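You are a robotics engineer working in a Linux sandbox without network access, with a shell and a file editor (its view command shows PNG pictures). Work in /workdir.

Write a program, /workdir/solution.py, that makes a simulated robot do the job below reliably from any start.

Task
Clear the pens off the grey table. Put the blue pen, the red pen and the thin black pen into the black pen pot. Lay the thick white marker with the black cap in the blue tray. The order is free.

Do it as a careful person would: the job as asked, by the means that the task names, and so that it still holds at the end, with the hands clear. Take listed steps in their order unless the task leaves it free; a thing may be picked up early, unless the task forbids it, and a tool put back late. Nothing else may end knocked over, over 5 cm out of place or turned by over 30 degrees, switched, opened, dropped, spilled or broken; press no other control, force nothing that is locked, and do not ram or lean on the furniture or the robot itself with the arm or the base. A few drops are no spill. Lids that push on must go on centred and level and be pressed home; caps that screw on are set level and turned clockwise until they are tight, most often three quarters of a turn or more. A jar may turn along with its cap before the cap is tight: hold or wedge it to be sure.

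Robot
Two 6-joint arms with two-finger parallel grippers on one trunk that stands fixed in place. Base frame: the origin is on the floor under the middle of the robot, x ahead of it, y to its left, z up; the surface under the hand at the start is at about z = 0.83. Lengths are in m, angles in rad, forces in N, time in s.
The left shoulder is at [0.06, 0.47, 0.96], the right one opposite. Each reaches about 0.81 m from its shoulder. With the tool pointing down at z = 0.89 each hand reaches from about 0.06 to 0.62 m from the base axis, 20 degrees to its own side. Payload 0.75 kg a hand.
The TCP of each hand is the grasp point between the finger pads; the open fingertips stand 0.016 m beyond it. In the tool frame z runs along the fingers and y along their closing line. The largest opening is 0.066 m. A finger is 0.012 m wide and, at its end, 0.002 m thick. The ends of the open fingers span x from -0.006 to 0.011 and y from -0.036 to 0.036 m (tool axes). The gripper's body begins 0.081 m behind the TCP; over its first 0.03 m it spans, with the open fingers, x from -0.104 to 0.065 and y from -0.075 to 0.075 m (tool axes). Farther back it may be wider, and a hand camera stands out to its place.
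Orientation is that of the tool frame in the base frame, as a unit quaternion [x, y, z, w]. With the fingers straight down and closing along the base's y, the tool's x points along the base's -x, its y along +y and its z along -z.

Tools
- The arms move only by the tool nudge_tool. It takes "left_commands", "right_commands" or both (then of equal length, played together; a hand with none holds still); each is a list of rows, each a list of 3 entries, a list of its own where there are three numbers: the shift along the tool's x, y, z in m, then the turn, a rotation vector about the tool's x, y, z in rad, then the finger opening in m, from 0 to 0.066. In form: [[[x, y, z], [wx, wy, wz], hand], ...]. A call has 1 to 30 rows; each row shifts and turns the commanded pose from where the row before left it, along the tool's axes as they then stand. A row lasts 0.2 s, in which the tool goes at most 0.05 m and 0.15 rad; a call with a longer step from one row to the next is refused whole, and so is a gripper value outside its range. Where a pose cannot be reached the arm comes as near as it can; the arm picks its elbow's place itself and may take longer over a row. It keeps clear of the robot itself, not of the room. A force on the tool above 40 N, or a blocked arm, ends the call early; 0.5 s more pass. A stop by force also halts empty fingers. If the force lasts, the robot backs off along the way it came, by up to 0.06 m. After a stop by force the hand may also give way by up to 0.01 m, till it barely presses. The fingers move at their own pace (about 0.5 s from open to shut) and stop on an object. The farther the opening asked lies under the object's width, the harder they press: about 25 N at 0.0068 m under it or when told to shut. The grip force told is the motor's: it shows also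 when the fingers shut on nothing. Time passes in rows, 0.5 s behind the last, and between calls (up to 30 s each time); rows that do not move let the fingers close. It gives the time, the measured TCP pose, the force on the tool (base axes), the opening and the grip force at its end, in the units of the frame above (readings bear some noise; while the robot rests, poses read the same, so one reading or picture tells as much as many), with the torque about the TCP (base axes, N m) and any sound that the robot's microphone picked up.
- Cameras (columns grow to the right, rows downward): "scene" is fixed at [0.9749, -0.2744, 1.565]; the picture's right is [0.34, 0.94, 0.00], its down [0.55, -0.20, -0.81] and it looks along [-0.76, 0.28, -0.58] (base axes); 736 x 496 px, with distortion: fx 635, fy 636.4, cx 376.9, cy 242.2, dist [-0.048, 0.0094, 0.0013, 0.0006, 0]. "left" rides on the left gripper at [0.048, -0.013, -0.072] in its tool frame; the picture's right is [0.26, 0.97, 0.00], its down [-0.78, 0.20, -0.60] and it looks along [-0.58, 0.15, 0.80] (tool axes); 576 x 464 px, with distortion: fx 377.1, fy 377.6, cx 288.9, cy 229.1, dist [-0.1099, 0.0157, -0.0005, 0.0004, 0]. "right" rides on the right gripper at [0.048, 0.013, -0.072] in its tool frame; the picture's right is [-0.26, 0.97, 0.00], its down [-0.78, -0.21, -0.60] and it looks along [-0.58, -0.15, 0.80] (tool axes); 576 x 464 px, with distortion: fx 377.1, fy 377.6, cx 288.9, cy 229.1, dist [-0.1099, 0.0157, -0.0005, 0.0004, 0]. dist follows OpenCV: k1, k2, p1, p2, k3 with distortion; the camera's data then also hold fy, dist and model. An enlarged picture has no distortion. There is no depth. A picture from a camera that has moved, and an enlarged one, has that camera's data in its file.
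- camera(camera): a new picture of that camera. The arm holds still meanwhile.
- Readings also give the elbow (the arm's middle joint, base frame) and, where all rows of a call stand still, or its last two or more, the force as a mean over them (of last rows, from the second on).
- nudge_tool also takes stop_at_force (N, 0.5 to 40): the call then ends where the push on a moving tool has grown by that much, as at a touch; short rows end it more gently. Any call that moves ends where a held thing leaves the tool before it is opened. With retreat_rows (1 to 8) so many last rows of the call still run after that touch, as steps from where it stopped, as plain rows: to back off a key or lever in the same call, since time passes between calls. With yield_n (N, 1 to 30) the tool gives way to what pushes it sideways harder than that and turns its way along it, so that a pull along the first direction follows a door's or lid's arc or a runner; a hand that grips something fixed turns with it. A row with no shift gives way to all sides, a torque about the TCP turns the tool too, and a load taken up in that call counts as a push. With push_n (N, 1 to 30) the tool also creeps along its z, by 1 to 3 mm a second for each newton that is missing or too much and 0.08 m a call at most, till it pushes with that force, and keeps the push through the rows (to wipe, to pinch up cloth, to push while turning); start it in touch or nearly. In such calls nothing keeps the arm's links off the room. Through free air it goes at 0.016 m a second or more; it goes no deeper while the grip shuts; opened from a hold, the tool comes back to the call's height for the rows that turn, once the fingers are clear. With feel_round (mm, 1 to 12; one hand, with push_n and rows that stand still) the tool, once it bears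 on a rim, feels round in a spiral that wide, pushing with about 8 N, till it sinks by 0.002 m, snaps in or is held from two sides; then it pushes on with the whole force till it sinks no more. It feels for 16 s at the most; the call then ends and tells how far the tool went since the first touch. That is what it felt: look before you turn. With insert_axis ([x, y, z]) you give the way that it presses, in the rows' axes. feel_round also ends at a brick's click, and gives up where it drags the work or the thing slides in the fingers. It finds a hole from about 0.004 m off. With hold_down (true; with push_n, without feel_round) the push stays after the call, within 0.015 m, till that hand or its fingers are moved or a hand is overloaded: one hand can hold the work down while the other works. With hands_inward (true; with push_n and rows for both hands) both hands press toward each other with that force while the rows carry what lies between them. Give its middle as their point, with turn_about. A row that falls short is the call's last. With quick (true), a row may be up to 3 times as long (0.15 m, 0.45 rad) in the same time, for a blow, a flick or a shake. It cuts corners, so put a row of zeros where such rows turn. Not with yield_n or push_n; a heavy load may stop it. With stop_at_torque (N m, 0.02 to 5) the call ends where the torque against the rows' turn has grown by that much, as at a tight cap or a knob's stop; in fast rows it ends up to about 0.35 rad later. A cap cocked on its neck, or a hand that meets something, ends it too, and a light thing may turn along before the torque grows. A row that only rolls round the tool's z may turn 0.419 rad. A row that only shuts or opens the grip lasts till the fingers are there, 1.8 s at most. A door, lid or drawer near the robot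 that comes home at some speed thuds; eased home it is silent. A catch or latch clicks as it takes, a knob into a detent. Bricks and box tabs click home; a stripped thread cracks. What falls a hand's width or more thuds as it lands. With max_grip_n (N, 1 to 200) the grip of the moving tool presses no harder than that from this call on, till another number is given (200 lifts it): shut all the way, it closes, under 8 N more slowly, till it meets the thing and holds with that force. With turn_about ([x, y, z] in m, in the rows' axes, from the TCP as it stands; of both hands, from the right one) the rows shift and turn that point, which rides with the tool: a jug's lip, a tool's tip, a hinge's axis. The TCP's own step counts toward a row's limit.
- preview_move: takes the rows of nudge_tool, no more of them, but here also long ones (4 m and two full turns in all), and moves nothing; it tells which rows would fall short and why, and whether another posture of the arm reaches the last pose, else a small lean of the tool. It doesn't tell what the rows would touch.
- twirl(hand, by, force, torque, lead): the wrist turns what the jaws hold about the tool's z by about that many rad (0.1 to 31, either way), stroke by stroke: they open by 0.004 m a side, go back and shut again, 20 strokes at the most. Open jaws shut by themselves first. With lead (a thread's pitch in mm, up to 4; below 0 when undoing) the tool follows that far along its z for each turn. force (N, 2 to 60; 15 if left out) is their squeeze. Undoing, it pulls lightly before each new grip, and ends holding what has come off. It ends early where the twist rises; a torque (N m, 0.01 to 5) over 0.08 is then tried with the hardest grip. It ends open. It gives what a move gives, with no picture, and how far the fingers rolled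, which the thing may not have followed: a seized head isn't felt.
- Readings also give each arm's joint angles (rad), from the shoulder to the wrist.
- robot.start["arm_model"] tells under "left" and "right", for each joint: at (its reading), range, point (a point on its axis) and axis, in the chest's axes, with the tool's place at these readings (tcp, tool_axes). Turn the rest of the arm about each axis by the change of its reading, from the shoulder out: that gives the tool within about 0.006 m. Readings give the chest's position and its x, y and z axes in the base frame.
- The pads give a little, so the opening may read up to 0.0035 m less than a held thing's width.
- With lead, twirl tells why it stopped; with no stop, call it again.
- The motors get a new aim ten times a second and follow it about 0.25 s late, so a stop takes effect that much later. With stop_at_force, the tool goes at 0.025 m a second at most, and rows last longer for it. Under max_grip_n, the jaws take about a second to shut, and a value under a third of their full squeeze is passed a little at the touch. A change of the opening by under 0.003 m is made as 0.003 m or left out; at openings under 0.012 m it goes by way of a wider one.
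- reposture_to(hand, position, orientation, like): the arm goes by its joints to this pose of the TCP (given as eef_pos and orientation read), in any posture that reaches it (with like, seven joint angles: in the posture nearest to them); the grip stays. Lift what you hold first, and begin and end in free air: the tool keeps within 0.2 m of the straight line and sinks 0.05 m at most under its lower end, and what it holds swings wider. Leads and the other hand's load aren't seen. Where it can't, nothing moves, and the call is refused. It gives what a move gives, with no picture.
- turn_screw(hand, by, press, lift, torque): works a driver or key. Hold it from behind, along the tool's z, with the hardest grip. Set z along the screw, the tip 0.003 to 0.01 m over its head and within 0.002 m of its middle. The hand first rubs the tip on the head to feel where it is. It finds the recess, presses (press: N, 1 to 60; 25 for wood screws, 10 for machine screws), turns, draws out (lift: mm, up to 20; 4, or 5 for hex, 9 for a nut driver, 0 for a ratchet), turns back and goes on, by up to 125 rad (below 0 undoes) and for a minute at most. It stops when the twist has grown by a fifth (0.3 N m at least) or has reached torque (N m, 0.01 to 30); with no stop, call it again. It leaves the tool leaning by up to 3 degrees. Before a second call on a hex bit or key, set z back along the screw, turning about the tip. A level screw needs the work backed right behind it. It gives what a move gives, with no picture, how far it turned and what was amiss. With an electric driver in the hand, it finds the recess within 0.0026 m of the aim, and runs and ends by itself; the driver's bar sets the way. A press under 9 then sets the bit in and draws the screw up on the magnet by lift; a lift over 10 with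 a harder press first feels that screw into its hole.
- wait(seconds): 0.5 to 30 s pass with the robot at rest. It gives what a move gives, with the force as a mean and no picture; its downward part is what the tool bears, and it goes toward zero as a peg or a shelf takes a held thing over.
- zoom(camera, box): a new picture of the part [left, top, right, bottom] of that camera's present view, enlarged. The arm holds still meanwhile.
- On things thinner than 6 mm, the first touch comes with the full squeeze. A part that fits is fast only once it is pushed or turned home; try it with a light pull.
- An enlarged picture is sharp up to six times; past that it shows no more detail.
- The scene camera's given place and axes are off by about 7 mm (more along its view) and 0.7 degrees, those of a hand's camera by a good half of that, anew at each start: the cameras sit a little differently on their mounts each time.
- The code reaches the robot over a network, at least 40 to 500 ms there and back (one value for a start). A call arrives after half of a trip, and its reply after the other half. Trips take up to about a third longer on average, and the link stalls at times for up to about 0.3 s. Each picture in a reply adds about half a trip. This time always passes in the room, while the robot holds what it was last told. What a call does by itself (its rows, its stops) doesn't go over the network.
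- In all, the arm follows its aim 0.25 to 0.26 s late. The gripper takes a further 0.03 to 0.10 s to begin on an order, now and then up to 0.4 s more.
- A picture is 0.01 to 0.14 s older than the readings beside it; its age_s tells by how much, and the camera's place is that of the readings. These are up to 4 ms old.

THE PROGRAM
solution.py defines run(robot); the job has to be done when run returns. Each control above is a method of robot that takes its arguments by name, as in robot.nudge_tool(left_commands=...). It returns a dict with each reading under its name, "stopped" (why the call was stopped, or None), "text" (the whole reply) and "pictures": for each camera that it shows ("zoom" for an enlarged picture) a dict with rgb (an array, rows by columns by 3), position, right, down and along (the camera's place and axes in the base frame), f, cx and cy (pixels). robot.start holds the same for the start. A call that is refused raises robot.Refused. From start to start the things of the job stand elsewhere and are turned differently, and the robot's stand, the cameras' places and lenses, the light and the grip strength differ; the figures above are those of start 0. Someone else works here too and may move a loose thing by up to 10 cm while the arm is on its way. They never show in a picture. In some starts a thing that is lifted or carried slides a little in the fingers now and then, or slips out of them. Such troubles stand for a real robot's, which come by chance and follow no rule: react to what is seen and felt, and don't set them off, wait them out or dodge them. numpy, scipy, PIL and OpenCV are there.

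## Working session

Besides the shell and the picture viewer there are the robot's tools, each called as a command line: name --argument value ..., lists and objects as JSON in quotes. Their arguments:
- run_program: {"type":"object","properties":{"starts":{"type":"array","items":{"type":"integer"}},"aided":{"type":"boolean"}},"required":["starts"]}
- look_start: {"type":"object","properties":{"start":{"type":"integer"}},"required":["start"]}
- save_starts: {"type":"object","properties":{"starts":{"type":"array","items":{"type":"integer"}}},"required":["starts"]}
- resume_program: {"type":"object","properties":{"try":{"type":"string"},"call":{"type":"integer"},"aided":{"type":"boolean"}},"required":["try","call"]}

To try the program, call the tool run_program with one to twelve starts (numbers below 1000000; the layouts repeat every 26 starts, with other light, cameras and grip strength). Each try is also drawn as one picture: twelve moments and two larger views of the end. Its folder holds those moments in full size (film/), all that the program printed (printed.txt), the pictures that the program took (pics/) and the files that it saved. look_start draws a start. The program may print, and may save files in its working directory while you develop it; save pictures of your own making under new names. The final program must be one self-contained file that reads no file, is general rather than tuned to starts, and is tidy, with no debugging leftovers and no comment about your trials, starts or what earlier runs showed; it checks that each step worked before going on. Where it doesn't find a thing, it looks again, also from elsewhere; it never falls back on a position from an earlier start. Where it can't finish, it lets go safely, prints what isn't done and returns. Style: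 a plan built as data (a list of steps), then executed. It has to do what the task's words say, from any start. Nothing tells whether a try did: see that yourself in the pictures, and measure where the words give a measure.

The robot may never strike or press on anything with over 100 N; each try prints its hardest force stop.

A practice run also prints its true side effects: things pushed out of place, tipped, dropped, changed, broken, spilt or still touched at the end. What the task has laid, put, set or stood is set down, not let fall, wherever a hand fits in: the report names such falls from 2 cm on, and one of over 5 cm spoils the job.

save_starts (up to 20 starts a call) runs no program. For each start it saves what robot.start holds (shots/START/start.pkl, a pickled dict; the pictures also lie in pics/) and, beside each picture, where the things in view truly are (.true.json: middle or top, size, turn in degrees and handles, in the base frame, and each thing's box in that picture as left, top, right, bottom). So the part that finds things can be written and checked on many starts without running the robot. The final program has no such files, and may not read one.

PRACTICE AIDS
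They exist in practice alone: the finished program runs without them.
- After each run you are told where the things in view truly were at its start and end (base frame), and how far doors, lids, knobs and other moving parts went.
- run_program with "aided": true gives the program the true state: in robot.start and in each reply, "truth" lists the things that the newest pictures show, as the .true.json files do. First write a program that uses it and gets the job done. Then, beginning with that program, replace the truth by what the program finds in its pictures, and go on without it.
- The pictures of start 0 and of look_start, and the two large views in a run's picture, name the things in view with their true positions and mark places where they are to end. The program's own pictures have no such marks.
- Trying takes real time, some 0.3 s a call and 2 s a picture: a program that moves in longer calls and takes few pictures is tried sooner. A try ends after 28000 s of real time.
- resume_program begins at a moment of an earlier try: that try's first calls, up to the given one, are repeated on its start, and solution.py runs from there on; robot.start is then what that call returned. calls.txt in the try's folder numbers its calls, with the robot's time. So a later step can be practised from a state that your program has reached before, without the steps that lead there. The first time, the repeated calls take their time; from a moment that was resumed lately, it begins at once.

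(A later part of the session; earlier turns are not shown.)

```bash
cd /workdir; cat src/d_see.py
```

```text
# ---------------------------------------------------------------- pictures

SEARCH_AREA = ((0.15, 0.68), (-0.68, 0.56))
UNKNOWN = 0.3  # Evidence runs up to 1 for a full match; what is hidden counts this much.


class View:
    """A picture without distortion, as maps of features that are NaN where the view is blocked."""

    def __init__(self, picture):
        self.origin = np.array(picture["position"], float)
        self.axes = np.column_stack([picture["right"], picture["down"], picture["along"]])
        self.focal, self.middle = picture["f"], np.array([picture["cx"] + 20, picture["cy"] + 20])
        lens = np.array([[self.focal, 0, picture["cx"]],
                         [0, picture.get("fy", self.focal), picture["cy"]], [0, 0, 1]], float)
        pinhole = np.array([[self.focal, 0, self.middle[0]], [0, self.focal, self.middle[1]], [0, 0, 1]])
        rows, columns = picture["rgb"].shape[:2]
        maps = cv2.initUndistortRectifyMap(lens, np.array(picture.get("dist", np.zeros(5)), float), None,
                                           pinhole, (columns + 40, rows + 40), cv2.CV_32FC1)
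        smooth = cv2.GaussianBlur(picture["rgb"].astype(np.float32), (0, 0), 0.6)
        self.colour = np.log(cv2.remap(smooth, *maps, cv2.INTER_LINEAR, borderValue=(np.nan,) * 3) + 10)
        red, green, blue = self.colour.transpose(2, 0, 1)
        most, least = self.colour.max(2), self.colour.min(2)
        self.maps = {"red": red - np.maximum(green, blue), "blue": blue - red,
                     "white": least, "black": 0.5 * least - 1.5 * most}

    def pixels(self, points):
        seen = (points - self.origin).astype(np.float32) @ self.axes.astype(np.float32)
        return seen[..., :2] * (self.focal / np.maximum(seen[..., 2:], 1e-3)) + self.middle.astype(np.float32)

    def sample(self, feature, points):
        where = np.clip(self.pixels(points).reshape(-1, 2), -9, 9999).astype(np.float32)
        block = np.resize(where, (len(where) // 1024 + 1, 1024, 2))
        values = cv2.remap(self.maps[feature], block, None, cv2.INTER_LINEAR, borderValue=np.nan)
        return values.ravel()[:len(where)].reshape(points.shape[:-1])

    def evidence(self, feature, contrast, inside, outside):
        """How far the feature is stronger at the inside points than at the outside points."""
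        step = (self.sample(feature, inside) - self.sample(feature, outside)) / contrast
        return np.nan_to_num(np.tanh(1.5 * np.maximum(step, -0.2)), nan=UNKNOWN)

    def stands_out(self, feature, contrast, lines, inner, outer):
        """The evidence for a band along each line: stronger than the ground on both its sides."""
        sides = [self.evidence(feature, contrast, lines + side * inner, lines + side * outer) for side in (1, -1)]
        return (0.7 * np.minimum(*sides) + 0.3 * np.maximum(*sides)).mean(1)

    def grain(self, points):
        """The width of a pixel at these points."""
        return np.linalg.norm(points - self.origin, axis=-1) / self.focal

    def hide(self, points, margin, features=None):
        """Block out the convex hull of the points, and a margin of pixels round it."""
        points = points[(points - self.origin) @ self.axes[:, 2] > 0.015]
        if len(points) > 2:
            hull = cv2.convexHull(np.clip(self.pixels(points), -5000, 5000).astype(np.int32))
            mask = np.zeros(self.colour.shape[:2], np.uint8)
            cv2.fillConvexPoly(mask, hull, 1)
            cv2.polylines(mask, [hull], True, 1, 2 * margin + 1)
            for feature in features or self.maps:
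                self.maps[feature][mask > 0] = np.nan

    def hide_balls(self, balls, margin=4):
        ring = circle(12)[:, :2] @ self.axes[:, :2].T
        for *centre, radius in balls:
            if (centre - self.origin) @ self.axes[:, 2] > radius:
                self.hide(centre + ring * radius, margin)

    def note_change(self, before):
        """Add a map of what has changed since an earlier view from nearly the same place."""
        earlier = np.nan_to_num(before.colour + np.nanmedian((self.colour - before.colour)[::4, ::4], (0, 1)))
        window = np.ones((3, 3), np.uint8)
        change = np.maximum(self.colour - cv2.dilate(earlier, window), cv2.erode(earlier, window) - self.colour)
        blocked = np.isnan(self.maps["white"])
        self.maps["change"] = np.where(blocked, np.nan, change.max(2).clip(0)).astype(np.float32)


def table_grid(spacing, z):
    x, y = np.meshgrid(*(np.arange(low, high, spacing) for low, high in SEARCH_AREA))
    return np.column_stack([x.ravel(), y.ravel(), np.full(x.size, z)])


def climb(score, starts, spread, rounds=9, keep=10, children=40):
    """The best parameters near the starts, by random steps that shrink as the match is tightened."""
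    chance = np.random.default_rng(0)
    best = np.atleast_2d(starts)
    for turn in range(rounds):
        steps = chance.normal(size=(keep * children, len(spread))) * spread * 0.72 ** turn
        cloud = np.vstack([best, np.resize(best, steps.shape) + steps])
        values = score(cloud, max(0.0, 1 - turn / (rounds - 4)))
        best = cloud[np.argsort(-values)[:keep]]
    return best[0], float(values.max())


def distinct(places, values, count, apart):
    """Indices of the best few places that lie apart."""
    chosen, values = [], values.copy()
    while len(chosen) < count and np.isfinite(values).any():
        chosen.append(np.argmax(values))
        values[np.linalg.norm((places - places[chosen[-1]])[:, :2], axis=1) < apart] = -np.inf
    return chosen


def finger_corners(opening, side):
    """Corners of a finger's end, of its root and of its carrier in the tool frame."""
    return np.array([[x, side * (opening / 2 + y), z]
                     for z, xs, ys in ((0.0145, (-0.001, 0.0075), (0.0, 0.004)),
                                       (-0.045, (-0.019, 0.0195), (0.005, 0.03)),
                                       (-0.06, (-0.022, 0.022), (0.005, 0.03)))
                     for x in xs for y in ys])


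def camera_offset(view, arm):
    """How far a hand's camera sits from its stated place, from the outline of the open fingers."""
    edges, outward = [], []
    for side in (1, -1):
        corners = finger_corners(arm.width, side)
        for first, normal in ((0, [-1, -side, 0]), (3, [1, side, 0])):
            edges += [corners[first] + (corners[first + 4] - corners[first]) * share
                      for share in np.linspace(0.03, 0.4, 10)]
            outward += [normal] * 10
    edges, outward = arm.tcp + np.array(edges) @ arm.axes.T, np.array(outward) @ arm.axes.T

    def score(offsets, slack):
        points, reach = edges - (offsets @ view.axes.T)[:, None], outward * (0.0004 + 0.0015 * slack)
        return (view.evidence("black", 0.6, points - reach, points + reach).mean(1)
                - 0.01 * np.sum((offsets / 0.003) ** 2, axis=1))

    offset, value = climb(score, np.zeros(3), np.full(3, 0.002))
    return arm.axes.T @ view.axes @ offset, value


# ---------------------------------------------------------------- finding pens and the marker

@dataclass(frozen=True)
class Kind:
    """A kind of stick. Places along it count from its middle toward the point or the cap."""
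    name: str
    length: float
    radius: float
    sections: tuple  # The barrel and the black part, each as (feature, full contrast, from, to).
    steps: tuple  # The barrel's feature ends sharply: (full contrast, at this place, and at this).


def pen_kind(colour, contrast, grip_contrast, last_step):
    return Kind(f"{colour} pen", PEN_LENGTH, PEN_RADIUS,
                ((colour, contrast, -0.060, 0.019), ("black", grip_contrast, 0.023, 0.053)),
                (contrast, -0.0625, last_step))


RED_PEN, BLUE_PEN = pen_kind("red", 0.5, 0.45, 0.021), pen_kind("blue", 0.5, 0.45, 0.021)
BLACK_PEN = pen_kind("black", 0.3, 0.3, 0.056)
MARKER = Kind("marker", MARKER_LENGTH, MARKER_RADIUS,
              (("white", 0.3, -0.058, 0.016), ("black", 0.6, 0.022, 0.064)), (1.0, -0.061, 0.019))
PENS = (RED_PEN, BLUE_PEN, BLACK_PEN)


@dataclass
class Stick:
    """A pen or the marker where it was seen."""
    kind: Kind
    centre: np.ndarray
    direction: np.ndarray
    score: float = 0.0

    def balls(self):
        along = np.linspace(-0.5, 0.5, 25)[:, None] * (self.kind.length - 2 * self.kind.radius)
        return np.column_stack([self.centre + along * self.direction, np.full(25, self.kind.radius)])

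    def lies_like(self, other, within):
        return length((self.centre - other.centre)[:2]) < within and abs(self.direction @ other.direction) > 0.985


def stick_score(view, kind, centres, directions, slack, spacing=0.004):
    """How well the picture shows such a stick at each pose: each section stands out from both
    its sides, the barrel ends where it should, and nothing of the sort goes on beyond the ends."""
    across = unit(np.cross(directions, centres - view.origin))
    facing = np.cross(directions, across) * kind.radius
    margin = (np.maximum(1.2 * view.grain(centres), 0.0012) + slack * 0.003)[:, None, None]
    inner = across[:, None] * np.maximum(kind.radius - margin, 0.2 * kind.radius)
    outer = across[:, None] * (kind.radius + 1.4 * margin)

    def axis(places, lift=0.0):
        return (centres + lift * facing)[:, None] + np.asarray(places)[:, None] * directions[:, None]

    barrel, black = (view.stands_out(feature, contrast, axis(np.linspace(a, b, int((b - a) / spacing) + 2)),
                                     inner, outer) for feature, contrast, a, b in kind.sections)
    steps, overrun = [], []
    for way, place, (feature, contrast, _, _) in zip((-1, 1), kind.steps[1:], kind.sections):
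        line = axis([place] * 6, 0.9) + across[:, None] * kind.radius * np.resize([-0.45, 0, 0.45], (6, 1))
        reach = way * directions[:, None] * (margin * np.repeat([1, 2], 3)[:, None] + slack * 0.002)
        steps.append(view.evidence(kind.sections[0][0], kind.steps[0], line - reach, line + reach).mean(1))
        beyond = axis(way * (kind.length / 2 + np.array([0.008, 0.016, 0.024]) + slack * 0.006))
        overrun.append(np.maximum(view.stands_out(feature, contrast, beyond, inner, outer) - UNKNOWN, 0))
    return (0.35 * barrel + 0.15 * black + 0.15 * np.minimum(barrel, black)
            + 0.2 * np.mean(steps, 0) + 0.15 * np.min(steps, 0) - 0.4 * np.sum(overrun, 0))


def clutter(view, kind, centres, directions):
    """The share of the ground round each pose that isn't plain."""
    half = kind.length / 2
    spots = [(along, side * (kind.radius + gap)) for along in np.linspace(-half, half, 7)
             for side in (1, -1) for gap in (0.011, 0.015, 0.02, 0.026)]
    spots += [(end * (half + gap), side) for end in (1, -1) for gap in (0.012, 0.025)
              for side in np.linspace(-0.016, 0.016, 9)]
    along, side = np.array(spots).T[..., None]
    points = centres[:, None] + along * directions[:, None] + side * np.cross(directions, UP)[:, None]
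    shade = view.sample("blue" if kind == BLUE_PEN else "black", points)
    usual = np.sort(shade, axis=1)[np.arange(len(shade)), np.isfinite(shade).sum(1) // 2 - 1]
    return np.nan_to_num(np.clip(np.abs(shade - usual[:, None]) / 0.15 - 1, 0, 1), nan=0.1).mean(1)


def black_pen_merit(view, stick):
    """What speaks for the black pen, and not a shadow or a groove: a near and open sight of it, its full
    width, no bright stripe beside it, and no bearing straight from the scene camera, as upright edges have."""
    along, aside = np.linspace(-0.11, 0.11, 56), np.linspace(-0.032, 0.032, 65)
    across = unit(np.cross(stick.direction, stick.centre - view.origin))
    patch = view.sample("black", stick.centre + along[:, None, None] * stick.direction + aside[:, None] * across)
    middle = np.ma.masked_invalid(patch[np.abs(along) < 0.06])
    profile = (np.ma.median(middle, 0) - np.ma.median(middle[:, np.abs(aside) > 0.012])).filled(0.0)
    stripe = np.clip(-profile[np.abs(aside) > 0.006].min(), 0, 0.5)
    band = profile[np.abs(aside) < 0.0125].clip(1e-3)
    thin = np.clip((9.5 - band.sum() / band.max()) / 3, 0, 1)
    skew = np.cross(unit((stick.centre - view.origin) * [1, 1, 0]), stick.direction)[2]
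    upright = np.exp(-(skew / 0.14) ** 4) * (view.origin[2] > TABLE_Z + 0.45)
    return 0.35 - 200 * view.grain(stick.centre) - 0.45 * np.isnan(patch).mean() - 0.8 * stripe - 0.25 * (thin + upright)


def stick_guesses(view, kind):
    """The likeliest rough poses of such a stick on the table."""
    cells = table_grid(0.012, TABLE_Z + kind.radius)
    cells = cells[np.linalg.norm(cells - view.origin, axis=1) < 3 * (view.origin[2] - TABLE_Z)]
    grid = cells[:, None] + np.array(list(product(range(4), range(4), [0]))) * 0.003
    ring = circle(8)[:, :2] @ view.axes[:, :2].T * (2.2 * kind.radius)
    centres = []
    for feature, contrast, a, b in kind.sections:
        steps = view.sample(feature, grid)[..., None] - view.sample(feature, grid[..., None, :] + ring)
        strength = np.sort(np.clip(np.nan_to_num(steps / contrast), 0, 2))[..., 2:6].mean(2)
        centres += [grid[cell, strength[cell].argmax()] - circle(40) * (a + b) / 2
                    for cell in np.argsort(-strength.max(1))[:400] if strength[cell].max() > 0.2]
    if not centres:
        return []
    centres, directions = np.vstack(centres), np.tile(circle(40), (len(centres), 1))
    values = stick_score(view, kind, centres, directions, 1, 0.014) - 0.7 * clutter(view, kind, centres, directions)
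    return [Stick(kind, centres[index], directions[index])
            for index in distinct(centres + 0.05 * directions, values, 8, 0.02)]


def fit_stick(view, guess, hand=None, trust=0.0):
    """The stick near a guess, to which trust holds it. For a hand's camera, hand is the TCP: the
    table's height is known there within some millimetres, and its slope within some degrees."""
    kind, yaw = guess.kind, bearing(guess.direction)
    level = TABLE_Z + kind.radius
    frame = np.array([heading(yaw), heading(yaw + np.pi / 2)])

    def poses(values):
        turn, stretch, slope = values[:, 2:].T
        centres = at_height(guess.centre, level) + values[:, :2] @ frame
        directions = heading(yaw + turn) * np.cos(slope)[:, None] + UP * np.sin(slope)[:, None]
        return view.origin + (centres - view.origin) * (1 + stretch[:, None]), directions

    def score(values, slack):
        centres, directions = poses(values)
        match = stick_score(view, kind, centres, directions, slack)
        if hand is None:
            return match
        along = np.sum(((hand - centres) * directions)[:, :2], axis=1).clip(-0.07, 0.07)
        nearest = centres + directions * along[:, None]
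        play = 0.005 + 0.05 * np.linalg.norm((nearest - hand)[:, :2], axis=1)
        strayed = np.column_stack([(centres - guess.centre) @ frame.T / [0.008, 0.012], values[:, 2] / 0.07])
        return match - 0.015 * (((nearest[:, 2] - level) / play) ** 2 + (values[:, 4] / 0.06) ** 2
                                + trust * np.sum(strayed ** 2, axis=1))

    loose = 0 if hand is None else 1
    best, value = climb(score, np.zeros(5), np.array([0.006, 0.006, 0.07, 0.04 * loose, 0.04 * loose]),
                        rounds=9 + 3 * loose)
    centres, directions = poses(best[None])
    return Stick(kind, centres[0], directions[0], value)


def stick_candidates(view, kind, hand=None):
    sticks = [fit_stick(view, guess, hand) for guess in stick_guesses(view, kind)]
    for stick in sticks:
        stick.score -= 0.7 * clutter(view, kind, stick.centre[None], stick.direction[None])[0]
        if kind == BLACK_PEN:
            stick.score += black_pen_merit(view, stick)
    return sticks


# ---------------------------------------------------------------- finding the table, the pot and the tray

def front_edge(view, low, high):
    """Points along the table's front edge, where it turns bright between these x, or None."""
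    y = np.linspace(*SEARCH_AREA[1], 100)

    def line(values):
        return np.stack(np.broadcast_arrays(values[:, :1] + values[:, 1:] * y, y, TABLE_Z), -1)

    def score(values, slack):
        reach = np.array([0.004 + 0.002 * slack, 0, 0])
        step = view.sample("white", line(values) + reach) - view.sample("white", line(values) - reach)
        return np.nansum(np.clip(step, -0.5, 0.5), axis=1) / (0.5 * np.isfinite(step).sum(1) + 3)

    guesses = np.array(list(product(np.arange(low, high, 0.003), np.linspace(-0.1, 0.1, 15))))
    best, value = climb(score, guesses[np.argmax(score(guesses, 1))], np.array([0.002, 0.01]))
    return line(best[None])[0] if value > 0.45 else None


def pot_score(view, feet, slack):
    """How well the picture shows the pot standing on each of these points."""
    toward = view.origin - feet
    azimuth = np.arctan2(toward[:, 1], toward[:, 0])[:, None]
    graze = np.arccos(np.minimum(POT_RADIUS / np.linalg.norm(toward[:, :2], axis=1), 0.9))[:, None]
    margin = (np.maximum(1.5 * view.grain(feet), 0.0012) + slack * 0.006)[:, None, None]
    fan, ladder = np.linspace(-1, 1, 11), np.linspace(0.1, 0.9, 6) * POT_HEIGHT

    def edge(angles, heights, inside, outside, contrast=0.5):
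        radial, axis = heading(angles), feet[:, None] + UP * np.asarray(heights)[..., None]
        return view.evidence("black", contrast, axis + radial * (POT_RADIUS + inside),
                             axis + radial * (POT_RADIUS + outside)).mean(1)

    foot = edge(azimuth + fan * graze, 0.0, -1.5 * margin, 1.5 * margin)
    walls = [edge(azimuth + side * graze + 0 * ladder, ladder, -margin, margin) for side in (1, -1)]
    far_rim = edge(azimuth + np.pi + fan * 1.3, POT_HEIGHT, -0.002 - 1.5 * margin, 1.5 * margin)
    mouth = edge(azimuth + fan * 1.2, POT_HEIGHT, -0.002 - 1.5 * margin, -0.001, contrast=0.3)
    lip = edge(azimuth + np.pi + fan * 1.3, POT_HEIGHT, -0.002 - 1.5 * margin, -0.001, contrast=0.3)
    return 0.3 * foot + 0.15 * np.sum(walls, 0) + 0.2 * np.maximum(far_rim, lip) + 0.2 * mouth


def fit_pot(view, near=None, reach=0.13):
    """The middle of the pot's foot, anywhere or near a given place, or None if it isn't shown."""
    grid = table_grid(0.008, TABLE_Z)
    if near is not None:
        grid = grid[np.linalg.norm((grid - near)[:, :2], axis=1) < reach]

    def feet(values):
        places = np.column_stack([values[:, :2], np.full(len(values), TABLE_Z)])
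        return view.origin + (places - view.origin) * (1 + values[:, 2:])

    def score(values, slack):
        return pot_score(view, feet(values), slack) - 0.01 * ((feet(values)[:, 2] - TABLE_Z) / 0.01) ** 2

    fits = [climb(score, [*guess[:2], 0], np.array([0.005, 0.005, 0.015]))
            for guess in grid[distinct(grid, pot_score(view, grid, 1), 4, 0.02)]]
    best, value = max(fits, key=lambda fit: fit[1], default=(None, 0))
    return feet(best[None])[0] if value > 0.55 else None


@dataclass
class Tray:
    centre: np.ndarray
    yaw: float  # Of its long side.

    def room(self, points):
        """How far all the points lie inside its walls."""
        within = np.abs((points - self.centre) @ spin(UP * self.yaw))[:, :2]
        return np.min([TRAY_LENGTH / 2, TRAY_WIDTH / 2] - within)

    def balls(self):
        """Balls along its walls."""
        corners = np.array([[1, 1], [1, -1], [-1, -1], [-1, 1], [1, 1]]) * [TRAY_LENGTH / 2, TRAY_WIDTH / 2]
        walls = np.vstack([np.linspace(a, b, 22) for a, b in zip(corners, corners[1:])])
        points = self.centre + walls @ spin(UP * self.yaw).T[:2] + UP * (TRAY_HEIGHT - 0.006)
        return np.column_stack([points, np.full(len(points), 0.006)])


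def tray_score(view, poses, slack):
    """How well the picture shows the blue tray at each pose (x, y, yaw of its long side)."""
    centres = poses * [1, 1, 0] + UP * TABLE_Z
    margin = (np.maximum(2 * view.grain(centres), 0.005) + slack * 0.014)[:, None, None]
    edges = []
    for quarter in range(4):
        out, along = (heading(poses[:, 2] + turns * np.pi / 2)[:, None] for turns in (quarter, quarter + 1))
        depth, breadth = (TRAY_WIDTH, TRAY_LENGTH) if quarter % 2 else (TRAY_LENGTH, TRAY_WIDTH)
        edge = centres[:, None] + out * depth / 2 + along * breadth * np.linspace(-0.42, 0.42, 8)[:, None]
        edge = edge + UP * TRAY_HEIGHT * (np.sum((edge - view.origin) * out, axis=2, keepdims=True) > 0)
        edges.append(view.evidence("blue", 0.4, edge - out * margin, edge + out * margin).mean(1))
    return np.mean(edges, 0)


def fit_tray(view, former=None):
    """The blue tray, or None if it isn't shown. The former one stands if it matches nearly as well."""
    grid = table_grid(0.015, TABLE_Z)
    blue = np.nan_to_num(view.sample("blue", grid), nan=np.inf)
    grid = grid[blue > np.percentile(np.append(blue[np.isfinite(blue)], 0), 20) + 0.2]
    guesses = np.array([[x, y, yaw] for x, y, _ in grid for yaw in np.arange(15) * np.pi / 15] + [[0.0] * 3])
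    fits = [climb(lambda poses, slack: tray_score(view, poses, slack), guess, np.array([0.01, 0.01, 0.1]))
            for guess in guesses[distinct(guesses, tray_score(view, guesses, 1), 3, 0.03)]]
    best, value = max(fits, key=lambda fit: fit[1])
    if former and tray_score(view, np.array([[*former.centre[:2], former.yaw]]), 0)[0] > value - 0.15:
        return former
    return Tray(at_height(best, TABLE_Z), best[2]) if value > 0.55 else None


# ---------------------------------------------------------------- a pen over the pot

def newcomer_score(view, starts, directions, places, slack):
    """How well something as thin as a pen has come into the view at these places along each line."""
    across = unit(np.cross(directions, starts - view.origin))[:, None] * PEN_RADIUS
    return view.stands_out("change", 0.25, starts[:, None] + places[:, None] * directions[:, None],
                           0.4 * across, (1.6 + slack) * across)


@dataclass
class Sighting:
    """A held pen as one view shows it."""
    eye: np.ndarray
    tip: np.ndarray
    swing: float  # How far it has swung on between the fingers.
    match: float


def fit_hanging_pen(view, pinch, axes, slant, hang):
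    """A pen that has just been lowered: it hangs this far from the pinch, at about this slant to the tool."""
    spread = np.array([0.018, 0.018, 0.012, 0.15, 0.05])

    def lines(values):
        angle = slant + values[:, 3]
        down = unit(np.column_stack([-np.cos(angle), values[:, 4], np.sin(angle)])) @ axes.T
        return pinch + values[:, :3] + hang * down, -down

    def match(values, slack):
        return (newcomer_score(view, *lines(values), np.linspace(0.006, 0.06, 12), slack)
                - 0.5 * newcomer_score(view, *lines(values), np.linspace(-0.025, 0.0, 6), slack))

    def score(values, slack):
        strayed = (values / spread) ** 2
        return match(values, slack) - 0.012 * np.delete(strayed, 3, 1).sum(1) - 0.05 * np.log1p(strayed[:, 3])

    guesses = np.random.default_rng(0).normal(size=(12000, 5)) * spread
    guesses[::2, 3] *= 4
    best, _ = climb(score, guesses[np.argsort(-score(guesses, 1))[:10]], 0.4 * spread, rounds=11)
    return Sighting(view.origin, lines(best[None])[0][0], best[3], match(best[None], 0)[0])


def locate_tip(expected, sightings):
    """The place that best agrees with the expected one and with the sightings. These are surer
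    sideways than upward, where the tip fades into the dark pot and the pen seems a little short."""
    rows, misses = [np.eye(3) / 0.012], [np.zeros(3)]
    for sighting in sightings:
        ray = unit(sighting.tip - sighting.eye)
        sideways = unit(np.cross(ray, UP))
        upward = np.cross(sideways, ray)
        rows.append(np.array([sideways / 0.004, upward / 0.008]) * np.clip((sighting.match - 0.55) / 0.3, 0, 1))
        misses.append(rows[-1] @ (sighting.tip - 0.004 * upward - expected))
    return expected + np.linalg.lstsq(np.vstack(rows), np.concatenate(misses), rcond=None)[0]


def leaning_pen_score(view, pot):
    """How well the view shows that a pen has come to lean on the pot's rim."""
    top, skew = (grid.ravel() for grid in np.meshgrid(np.arange(72) * np.pi / 36, np.linspace(-1.3, 1.3, 13)))
    rims = pot + heading(top) * (POT_RADIUS - 0.008) + UP * POT_HEIGHT
    feet = pot - heading(top + skew) * (POT_RADIUS - 0.006) + UP * POT_FLOOR
    return newcomer_score(view, rims, unit(rims - feet), np.linspace(-0.012, 0.022, 8), 0.3).max()
```

```bash
cd /workdir; cat src/e_table.py src/f_plan.py
```

```text
# ---------------------------------------------------------------- what is known of the table

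class Table:
    """Where the things were last seen, and the pictures that tell it."""

    def __init__(self, robot, arms):
        self.robot, self.arms = robot, arms
        self.scene = View(robot.start["pictures"]["scene"])
        self.scene_error = np.zeros(3)
        self.mounts = {side: (np.zeros(3), 0.0) for side in arms}
        self.pot = self.tray = self.edge = None
        self.sticks = {}
        self.placed = set()
        self.pot_filled = False
        self.ghosts = []  # Sticks that a closer look did not bear out; from afar they count for less.

    def view(self, camera):
        """A new picture with the arms blocked out."""
        view = View(self.robot.camera(camera=camera)["pictures"][camera])
        if camera == "scene":
            view.origin += self.scene_error
        else:
            arm = self.arms[camera]
            if arm.width > 0.03 and self.mounts[camera][1] < 0.9:
                self.mounts[camera] = max(self.mounts[camera], camera_offset(view, arm), key=lambda fit: fit[1])
            view.origin += arm.axes @ self.mounts[camera][0]
            for side in (1, -1):
                view.hide(arm.tcp + finger_corners(arm.width, side) @ arm.axes.T, 6)
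            if arm.load is not None:
                view.hide_balls(np.column_stack([arm.tcp + arm.load[:, :3] @ arm.axes.T, arm.load[:, 3]]))
        return self.without_arms(view, but=camera)

    def without_arms(self, view, but=None):
        for arm in self.arms.values():
            if arm.side != but:
                view.hide_balls(arm_balls(arm.side, arm.joints, arm.opening))
        return view

    def pot_views(self, side):
        """Pictures of the pot and the room above it, by that hand's camera and by the scene camera."""
        views = [self.view(side)]
        room = self.pot + np.vstack([circle(8) * 0.13, circle(8) * 0.07 + UP * 0.26])
        corners = self.scene.pixels(room) - 20
        rows, columns = np.array(self.scene.colour.shape[:2]) - 40
        box = np.clip([*corners.min(0), *corners.max(0)], 0, [columns, rows] * 2).astype(int)
        if min(box[2:] - box[:2]) > 60:
            enlarged = View(self.robot.zoom(camera="scene", box=box.tolist())["pictures"]["zoom"])
            enlarged.origin += self.scene_error
            views.append(self.without_arms(enlarged))
        return views

    def survey(self, camera, pens=None):
        """Take a picture and note all that it shows. Returns the sticks seen, by kind: the marker
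        and the given pens, else those that are not yet in the pot."""
        view = self.view(camera)
        hand = self.arms[camera].tcp if camera in self.arms else None
        if hand is None or self.pot is None or length((self.pot - hand)[:2]) < 0.25:
            pot = fit_pot(view, None if hand is None else self.pot)
            self.pot = self.pot if pot is None else pot
        if hand is None or self.tray is None or length((self.tray.centre - hand)[:2]) < 0.25:
            self.tray = fit_tray(view) or self.tray
        self.hide_surroundings(view, self.pot, self.find_edge(view, hand))
        seen = self.sticks_in(view, hand, [pen for pen in PENS if pen not in self.placed] if pens is None else pens)
        self.sticks.update({kind: stick for kind, stick in seen.items()
                            if stick.score > 0.55 or kind not in self.sticks})
        return seen

    def glimpse(self, side, kind):
        """Such a stick as a hand's camera shows it, or None. Nothing is noted."""
        view = self.view(side)
        pot = None if self.pot is None else fit_pot(view, self.pot)
        self.hide_surroundings(view, self.pot if pot is None else pot, None)
        pens = [pen for pen in PENS if pen == kind or pen not in self.placed]
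        return self.sticks_in(view, self.arms[side].tcp, pens).get(kind)

    def sticks_in(self, view, hand, pens):
        """The best match for the marker and for each of these pens. What is matched is then blocked out."""
        seen = {}
        for kind in (MARKER, *pens):
            sticks = stick_candidates(view, kind, hand)
            for stick, ghost in product(sticks, self.ghosts):
                if ghost.kind == kind and ghost.lies_like(stick, 0.04) and length(stick.centre - view.origin) > 0.33:
                    stick.score -= 0.15
            best = max(sticks, key=lambda stick: stick.score, default=None)
            if best and best.score > 0.45:
                seen[kind] = best
                view.hide_balls(best.balls() + [0, 0, 0, 0.002], 1)
        return seen

    def find_edge(self, view, hand):
        """Note the table's front edge: from the scene camera, or from a hand's that looks at a place near it."""
        focus = view.origin + view.axes[:, 2] * (TABLE_Z - view.origin[2]) / view.axes[2, 2]
        if self.edge is None:
            edge = front_edge(view, 0.15, 0.4)
        elif hand is None or focus[0] < self.edge + 0.12:
            edge = front_edge(view, self.edge - 0.04, self.edge + 0.04)
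        else:
            return None
        if edge is not None:
            self.edge = np.interp(0.0 if hand is None else focus[1], edge[:, 1], edge[:, 0])
        return edge

    def hide_surroundings(self, view, pot, edge):
        """Block out the pot with what stands in it, and the dark ground in front of the table."""
        if pot is not None:
            view.hide(np.vstack([pot + circle(16) * 0.042 + UP * z for z in (0, POT_HEIGHT)]), 1)
            if self.pot_filled:
                view.hide(np.vstack([pot + circle(16) * 0.042 + UP * POT_HEIGHT,
                                     pot + circle(16) * 0.065 + UP * 0.135]), 1)
        if edge is None and self.edge is not None:
            edge = np.linspace(*([self.edge - 0.02, y, TABLE_Z] for y in SEARCH_AREA[1]), 100)
        if edge is not None:
            view.hide(np.vstack([edge - [depth, 0, 0] for depth in np.arange(0, 0.3, 0.02)]), 2, ["black"])

    def track(self, arm, stick, trust):
        """The stick as the hand's camera shows it now, near where it was, or None."""
        view = self.view(arm.side)
        self.hide_surroundings(view, self.pot, None)
        found = fit_stick(view, stick, arm.tcp, trust)
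        return found if found.score > 0.4 else None

    def calibrate(self, rough, close, unchanged):
        """Learn the scene camera's error from a stick that it showed and a hand then saw from close by.
        The pot and the tray are moved by it as far as they are still as the scene camera showed them."""
        error = (close.centre - rough.centre) * [1, 1, 0]
        if close.lies_like(rough, 0.045) and length(self.scene_error + error) < 0.045:
            self.scene_error = self.scene_error + error
            if any(self.pot is thing for thing in unchanged):
                self.pot = self.pot + error
            for thing in (self.tray, *self.sticks.values()):
                if any(thing is other for other in unchanged):
                    thing.centre = thing.centre + error

    def in_tray(self, stick):
        """Whether this is the marker, lying inside the tray's walls."""
        return stick.kind == MARKER and self.tray is not None and self.tray.room(stick.balls()[:, :3]) > MARKER_RADIUS

    def gap(self, balls):
        """How far the balls of a hand keep from the pot, the arms' bases and what stands behind the table."""
        back = 0.62 if self.edge is None else max(0.62, self.edge + TABLE_DEPTH - 0.02)
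        gaps = [back - np.max(balls[:, 0] + balls[:, 3]), self.gap_to_pot(balls)]
        return min(gaps + [gap_to_cylinder(balls, shoulder, 0.085, 1.02) for shoulder in SHOULDER.values()])

    def gap_to_pot(self, balls):
        if self.pot is None:
            return np.min(balls[:, 2] - balls[:, 3]) - TABLE_Z - POT_HEIGHT
        if self.pot_filled:
            return gap_to_cylinder(balls, self.pot, POT_RADIUS + 0.012, TABLE_Z + 0.135)
        return gap_to_cylinder(balls, self.pot, POT_RADIUS, TABLE_Z + POT_HEIGHT)

    def low_things(self, but):
        """Balls that cover the tray's walls and all loose sticks but one."""
        things = [stick for kind, stick in self.sticks.items() if kind not in (but, *self.placed)] + [self.tray]
        return np.vstack([thing.balls() for thing in things if thing] + [[0.0, 0.0, 0.0, 0.0]])


# ---------------------------------------------------------------- choosing poses

PINCH = np.array([0.005, 0.0, 0.0125])  # Where the fingertips hold a stick, in the tool frame.
CAMERA = {"left": np.array([0.048, -0.013, -0.072]), "right": np.array([0.048, 0.013, -0.072])}
SIGHT = {"left": np.array([-0.47, 0.13, 0.873]), "right": np.array([-0.47, -0.13, 0.873])}
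PEN_HIGH, PEN_HOVER = 0.21, 0.145  # Heights of a held pen's tip above the table, over the pot.


@dataclass
class Grasp:
    """A way to take a stick. The fingers slant toward the azimuth, where the stick's middle lies at
    the distance reach; they may also be rolled round the stick."""
    stick: Stick
    side: str
    azimuth: float
    tilt: float
    roll: float
    reach: float
    opening: float
    swing: float = 0.0  # How far the stick has since swung on between the fingers.
    setbacks: int = 0  # How often its delivery has had to begin again.

    def along(self):
        """The stick's direction away from the hand."""
        return self.stick.direction * np.sign(self.stick.direction @ heading(self.azimuth))

    def pose(self):
        along = self.along()
        axes = spin(along * self.roll) @ tool_axes(bearing(along), self.tilt)
        return self.stick.centre - self.reach * along - axes @ PINCH, axes

    def room_to_edge(self, table):
        """How far both open fingertips stand inside the table's front edge."""
        tcp, axes = self.pose()
        return (tcp + axes @ PINCH)[0] - abs(axes[0, 1]) * self.opening / 2 - (table.edge or 0.2)

    def slant(self):
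        return self.tilt + self.swing

    def load(self):
        """Balls in the tool frame that cover the held stick."""
        kind = self.stick.kind
        along = self.reach + np.linspace(-0.5, 0.5, 15) * kind.length
        return np.column_stack([held_point(self.slant(), along), np.full(15, kind.radius + 0.003)])


def held_point(tilt, distance):
    """The point of a held stick at a distance from the pinch, in the tool frame."""
    return PINCH + np.multiply.outer(distance, [-np.cos(tilt), 0.0, np.sin(tilt)])


def upright_axes(side, pot, tilt):
    """The easiest way to hold a pen over and in the pot: its cost and the tool's axes. The pen's top
    leans away from the hand if it can, so that it falls clear of the fingers."""
    options = []
    for turn, lean in product((-75, -60, -45, -30, -15, 15, 30, 45, 60, 75), (8, 0, -10, -20)):
        pointing = bearing(pot - SHOULDER[side]) + turn * DEGREE
        axes = tool_axes(pointing + np.pi, tilt + (lean - 90) * DEGREE)
        cost = max(strain(side, at_height(pot, z) - axes @ held_point(tilt, 0.114), axes)
                   for z in (TABLE_Z, TABLE_Z + PEN_HIGH))
        options.append((cost + abs(lean - 8) / 20 + 0.3 * (1 - np.cos(pointing)), axes))
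    return min(options, key=lambda option: option[0])


def level_axes(side, tray, tilt):
    """The easiest way to hold the marker along the tray: its cost and the tool's axes."""
    options = []
    for end, turn in product((0, np.pi), (0, 15, -15, 30, -30, 45, -45)):
        axes = tool_axes(tray.yaw + end + turn * DEGREE, tilt)
        cost = max(strain(side, tray.centre + UP * z - axes @ PINCH, axes) for z in (0.01, 0.16))
        options.append((cost + abs(turn) / 40, axes))
    return min(options, key=lambda option: option[0])


def choose_grasp(table, stick, failed, favoured=None):
    """The grasp that is easiest to reach and to deliver from, and keeps clear of the neighbours."""
    if stick.kind == MARKER:
        tilts, reaches, openings = (15, 5, 25, 35), (0.0, 0.015, -0.015), (0.048, 0.034)
    else:
        tilts, reaches, openings = (35, 25, 15), (0.043, 0.033), (0.04, 0.028, 0.02)
    neighbours = table.low_things(but=stick.kind)
    best, lowest = None, np.inf
    for side, tilt in product(SHOULDER, tilts):
        delivery, _ = (level_axes(side, table.tray, tilt * DEGREE) if stick.kind == MARKER
                       else upright_axes(side, table.pot, tilt * DEGREE))
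        for end, roll, reach, opening in product((0, np.pi), (0, 10, -10), reaches, openings):
            grasp = Grasp(stick, side, bearing(stick.direction) + end, tilt * DEGREE, roll * DEGREE, reach, opening)
            cost = (delivery + abs(tilt - tilts[0]) / 20 + abs(roll) / 10 + 50 * abs(reach - reaches[0])
                    + 30 * (openings[0] - opening))
            cost += sum(1.0 + 0.7 * (other.tilt == grasp.tilt) for other in failed
                        if other.stick.lies_like(stick, 0.03) and alike(other, grasp))
            cost += 0.6 * (favoured is not None and not alike(favoured, grasp))
            tcp, axes = grasp.pose()
            if cost < lowest:
                cost += strain(side, tcp, axes) + 0.3 * strain(side, tcp - 0.09 * axes[:, 2], axes)
            if cost < lowest:
                way = np.vstack([hand_balls(tcp - back * axes[:, 2], axes, opening) for back in (0, 0.03, 0.09)])
                swept = np.vstack([way] + [hand_balls(tcp, axes, opening * share) for share in (0.3, 0.65)])
                cost += 3 * shortfall(table.gap(way), 0.03) + 2 * shortfall(gap_between(swept, neighbours), 0.008)
                cost += min(shortfall(grasp.room_to_edge(table) + 0.008, 0.016), 1.5)
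            if cost < lowest:
                best, lowest = grasp, cost
    if best is None:
        raise Trouble(f"the {stick.kind.name} is out of reach")
    return best


def alike(grasp, other):
    return grasp.side == other.side and np.cos(grasp.azimuth - other.azimuth) > 0.7


def choose_vantage(side, point, distance, facing, hindrance):
    """A pose from which the hand's camera sees the point from above, facing that way if it can.
    hindrance gives the further cost of a posture."""
    best, lowest = None, np.inf
    for turn, tilt, farther in product(sorted(range(-165, 181, 15), key=abs), (10, 0, 20, 30), (0.0, 0.06)):
        axes = tool_axes(facing + turn * DEGREE, tilt * DEGREE)
        tcp = point - axes @ (SIGHT[side] * (distance + farther) + CAMERA[side])
        cost = abs(turn) / 60 + abs(tilt - 10) / 25 + 10 * farther
        if cost < lowest:
            cost += strain(side, tcp, axes)
        if cost < lowest:
            cost += hindrance(inverse(side, tcp, axes))
        if cost < lowest:
            best, lowest = (tcp, axes), cost
    if best is None:
        raise Trouble(f"the {side} hand can't get a view")
    return best
```

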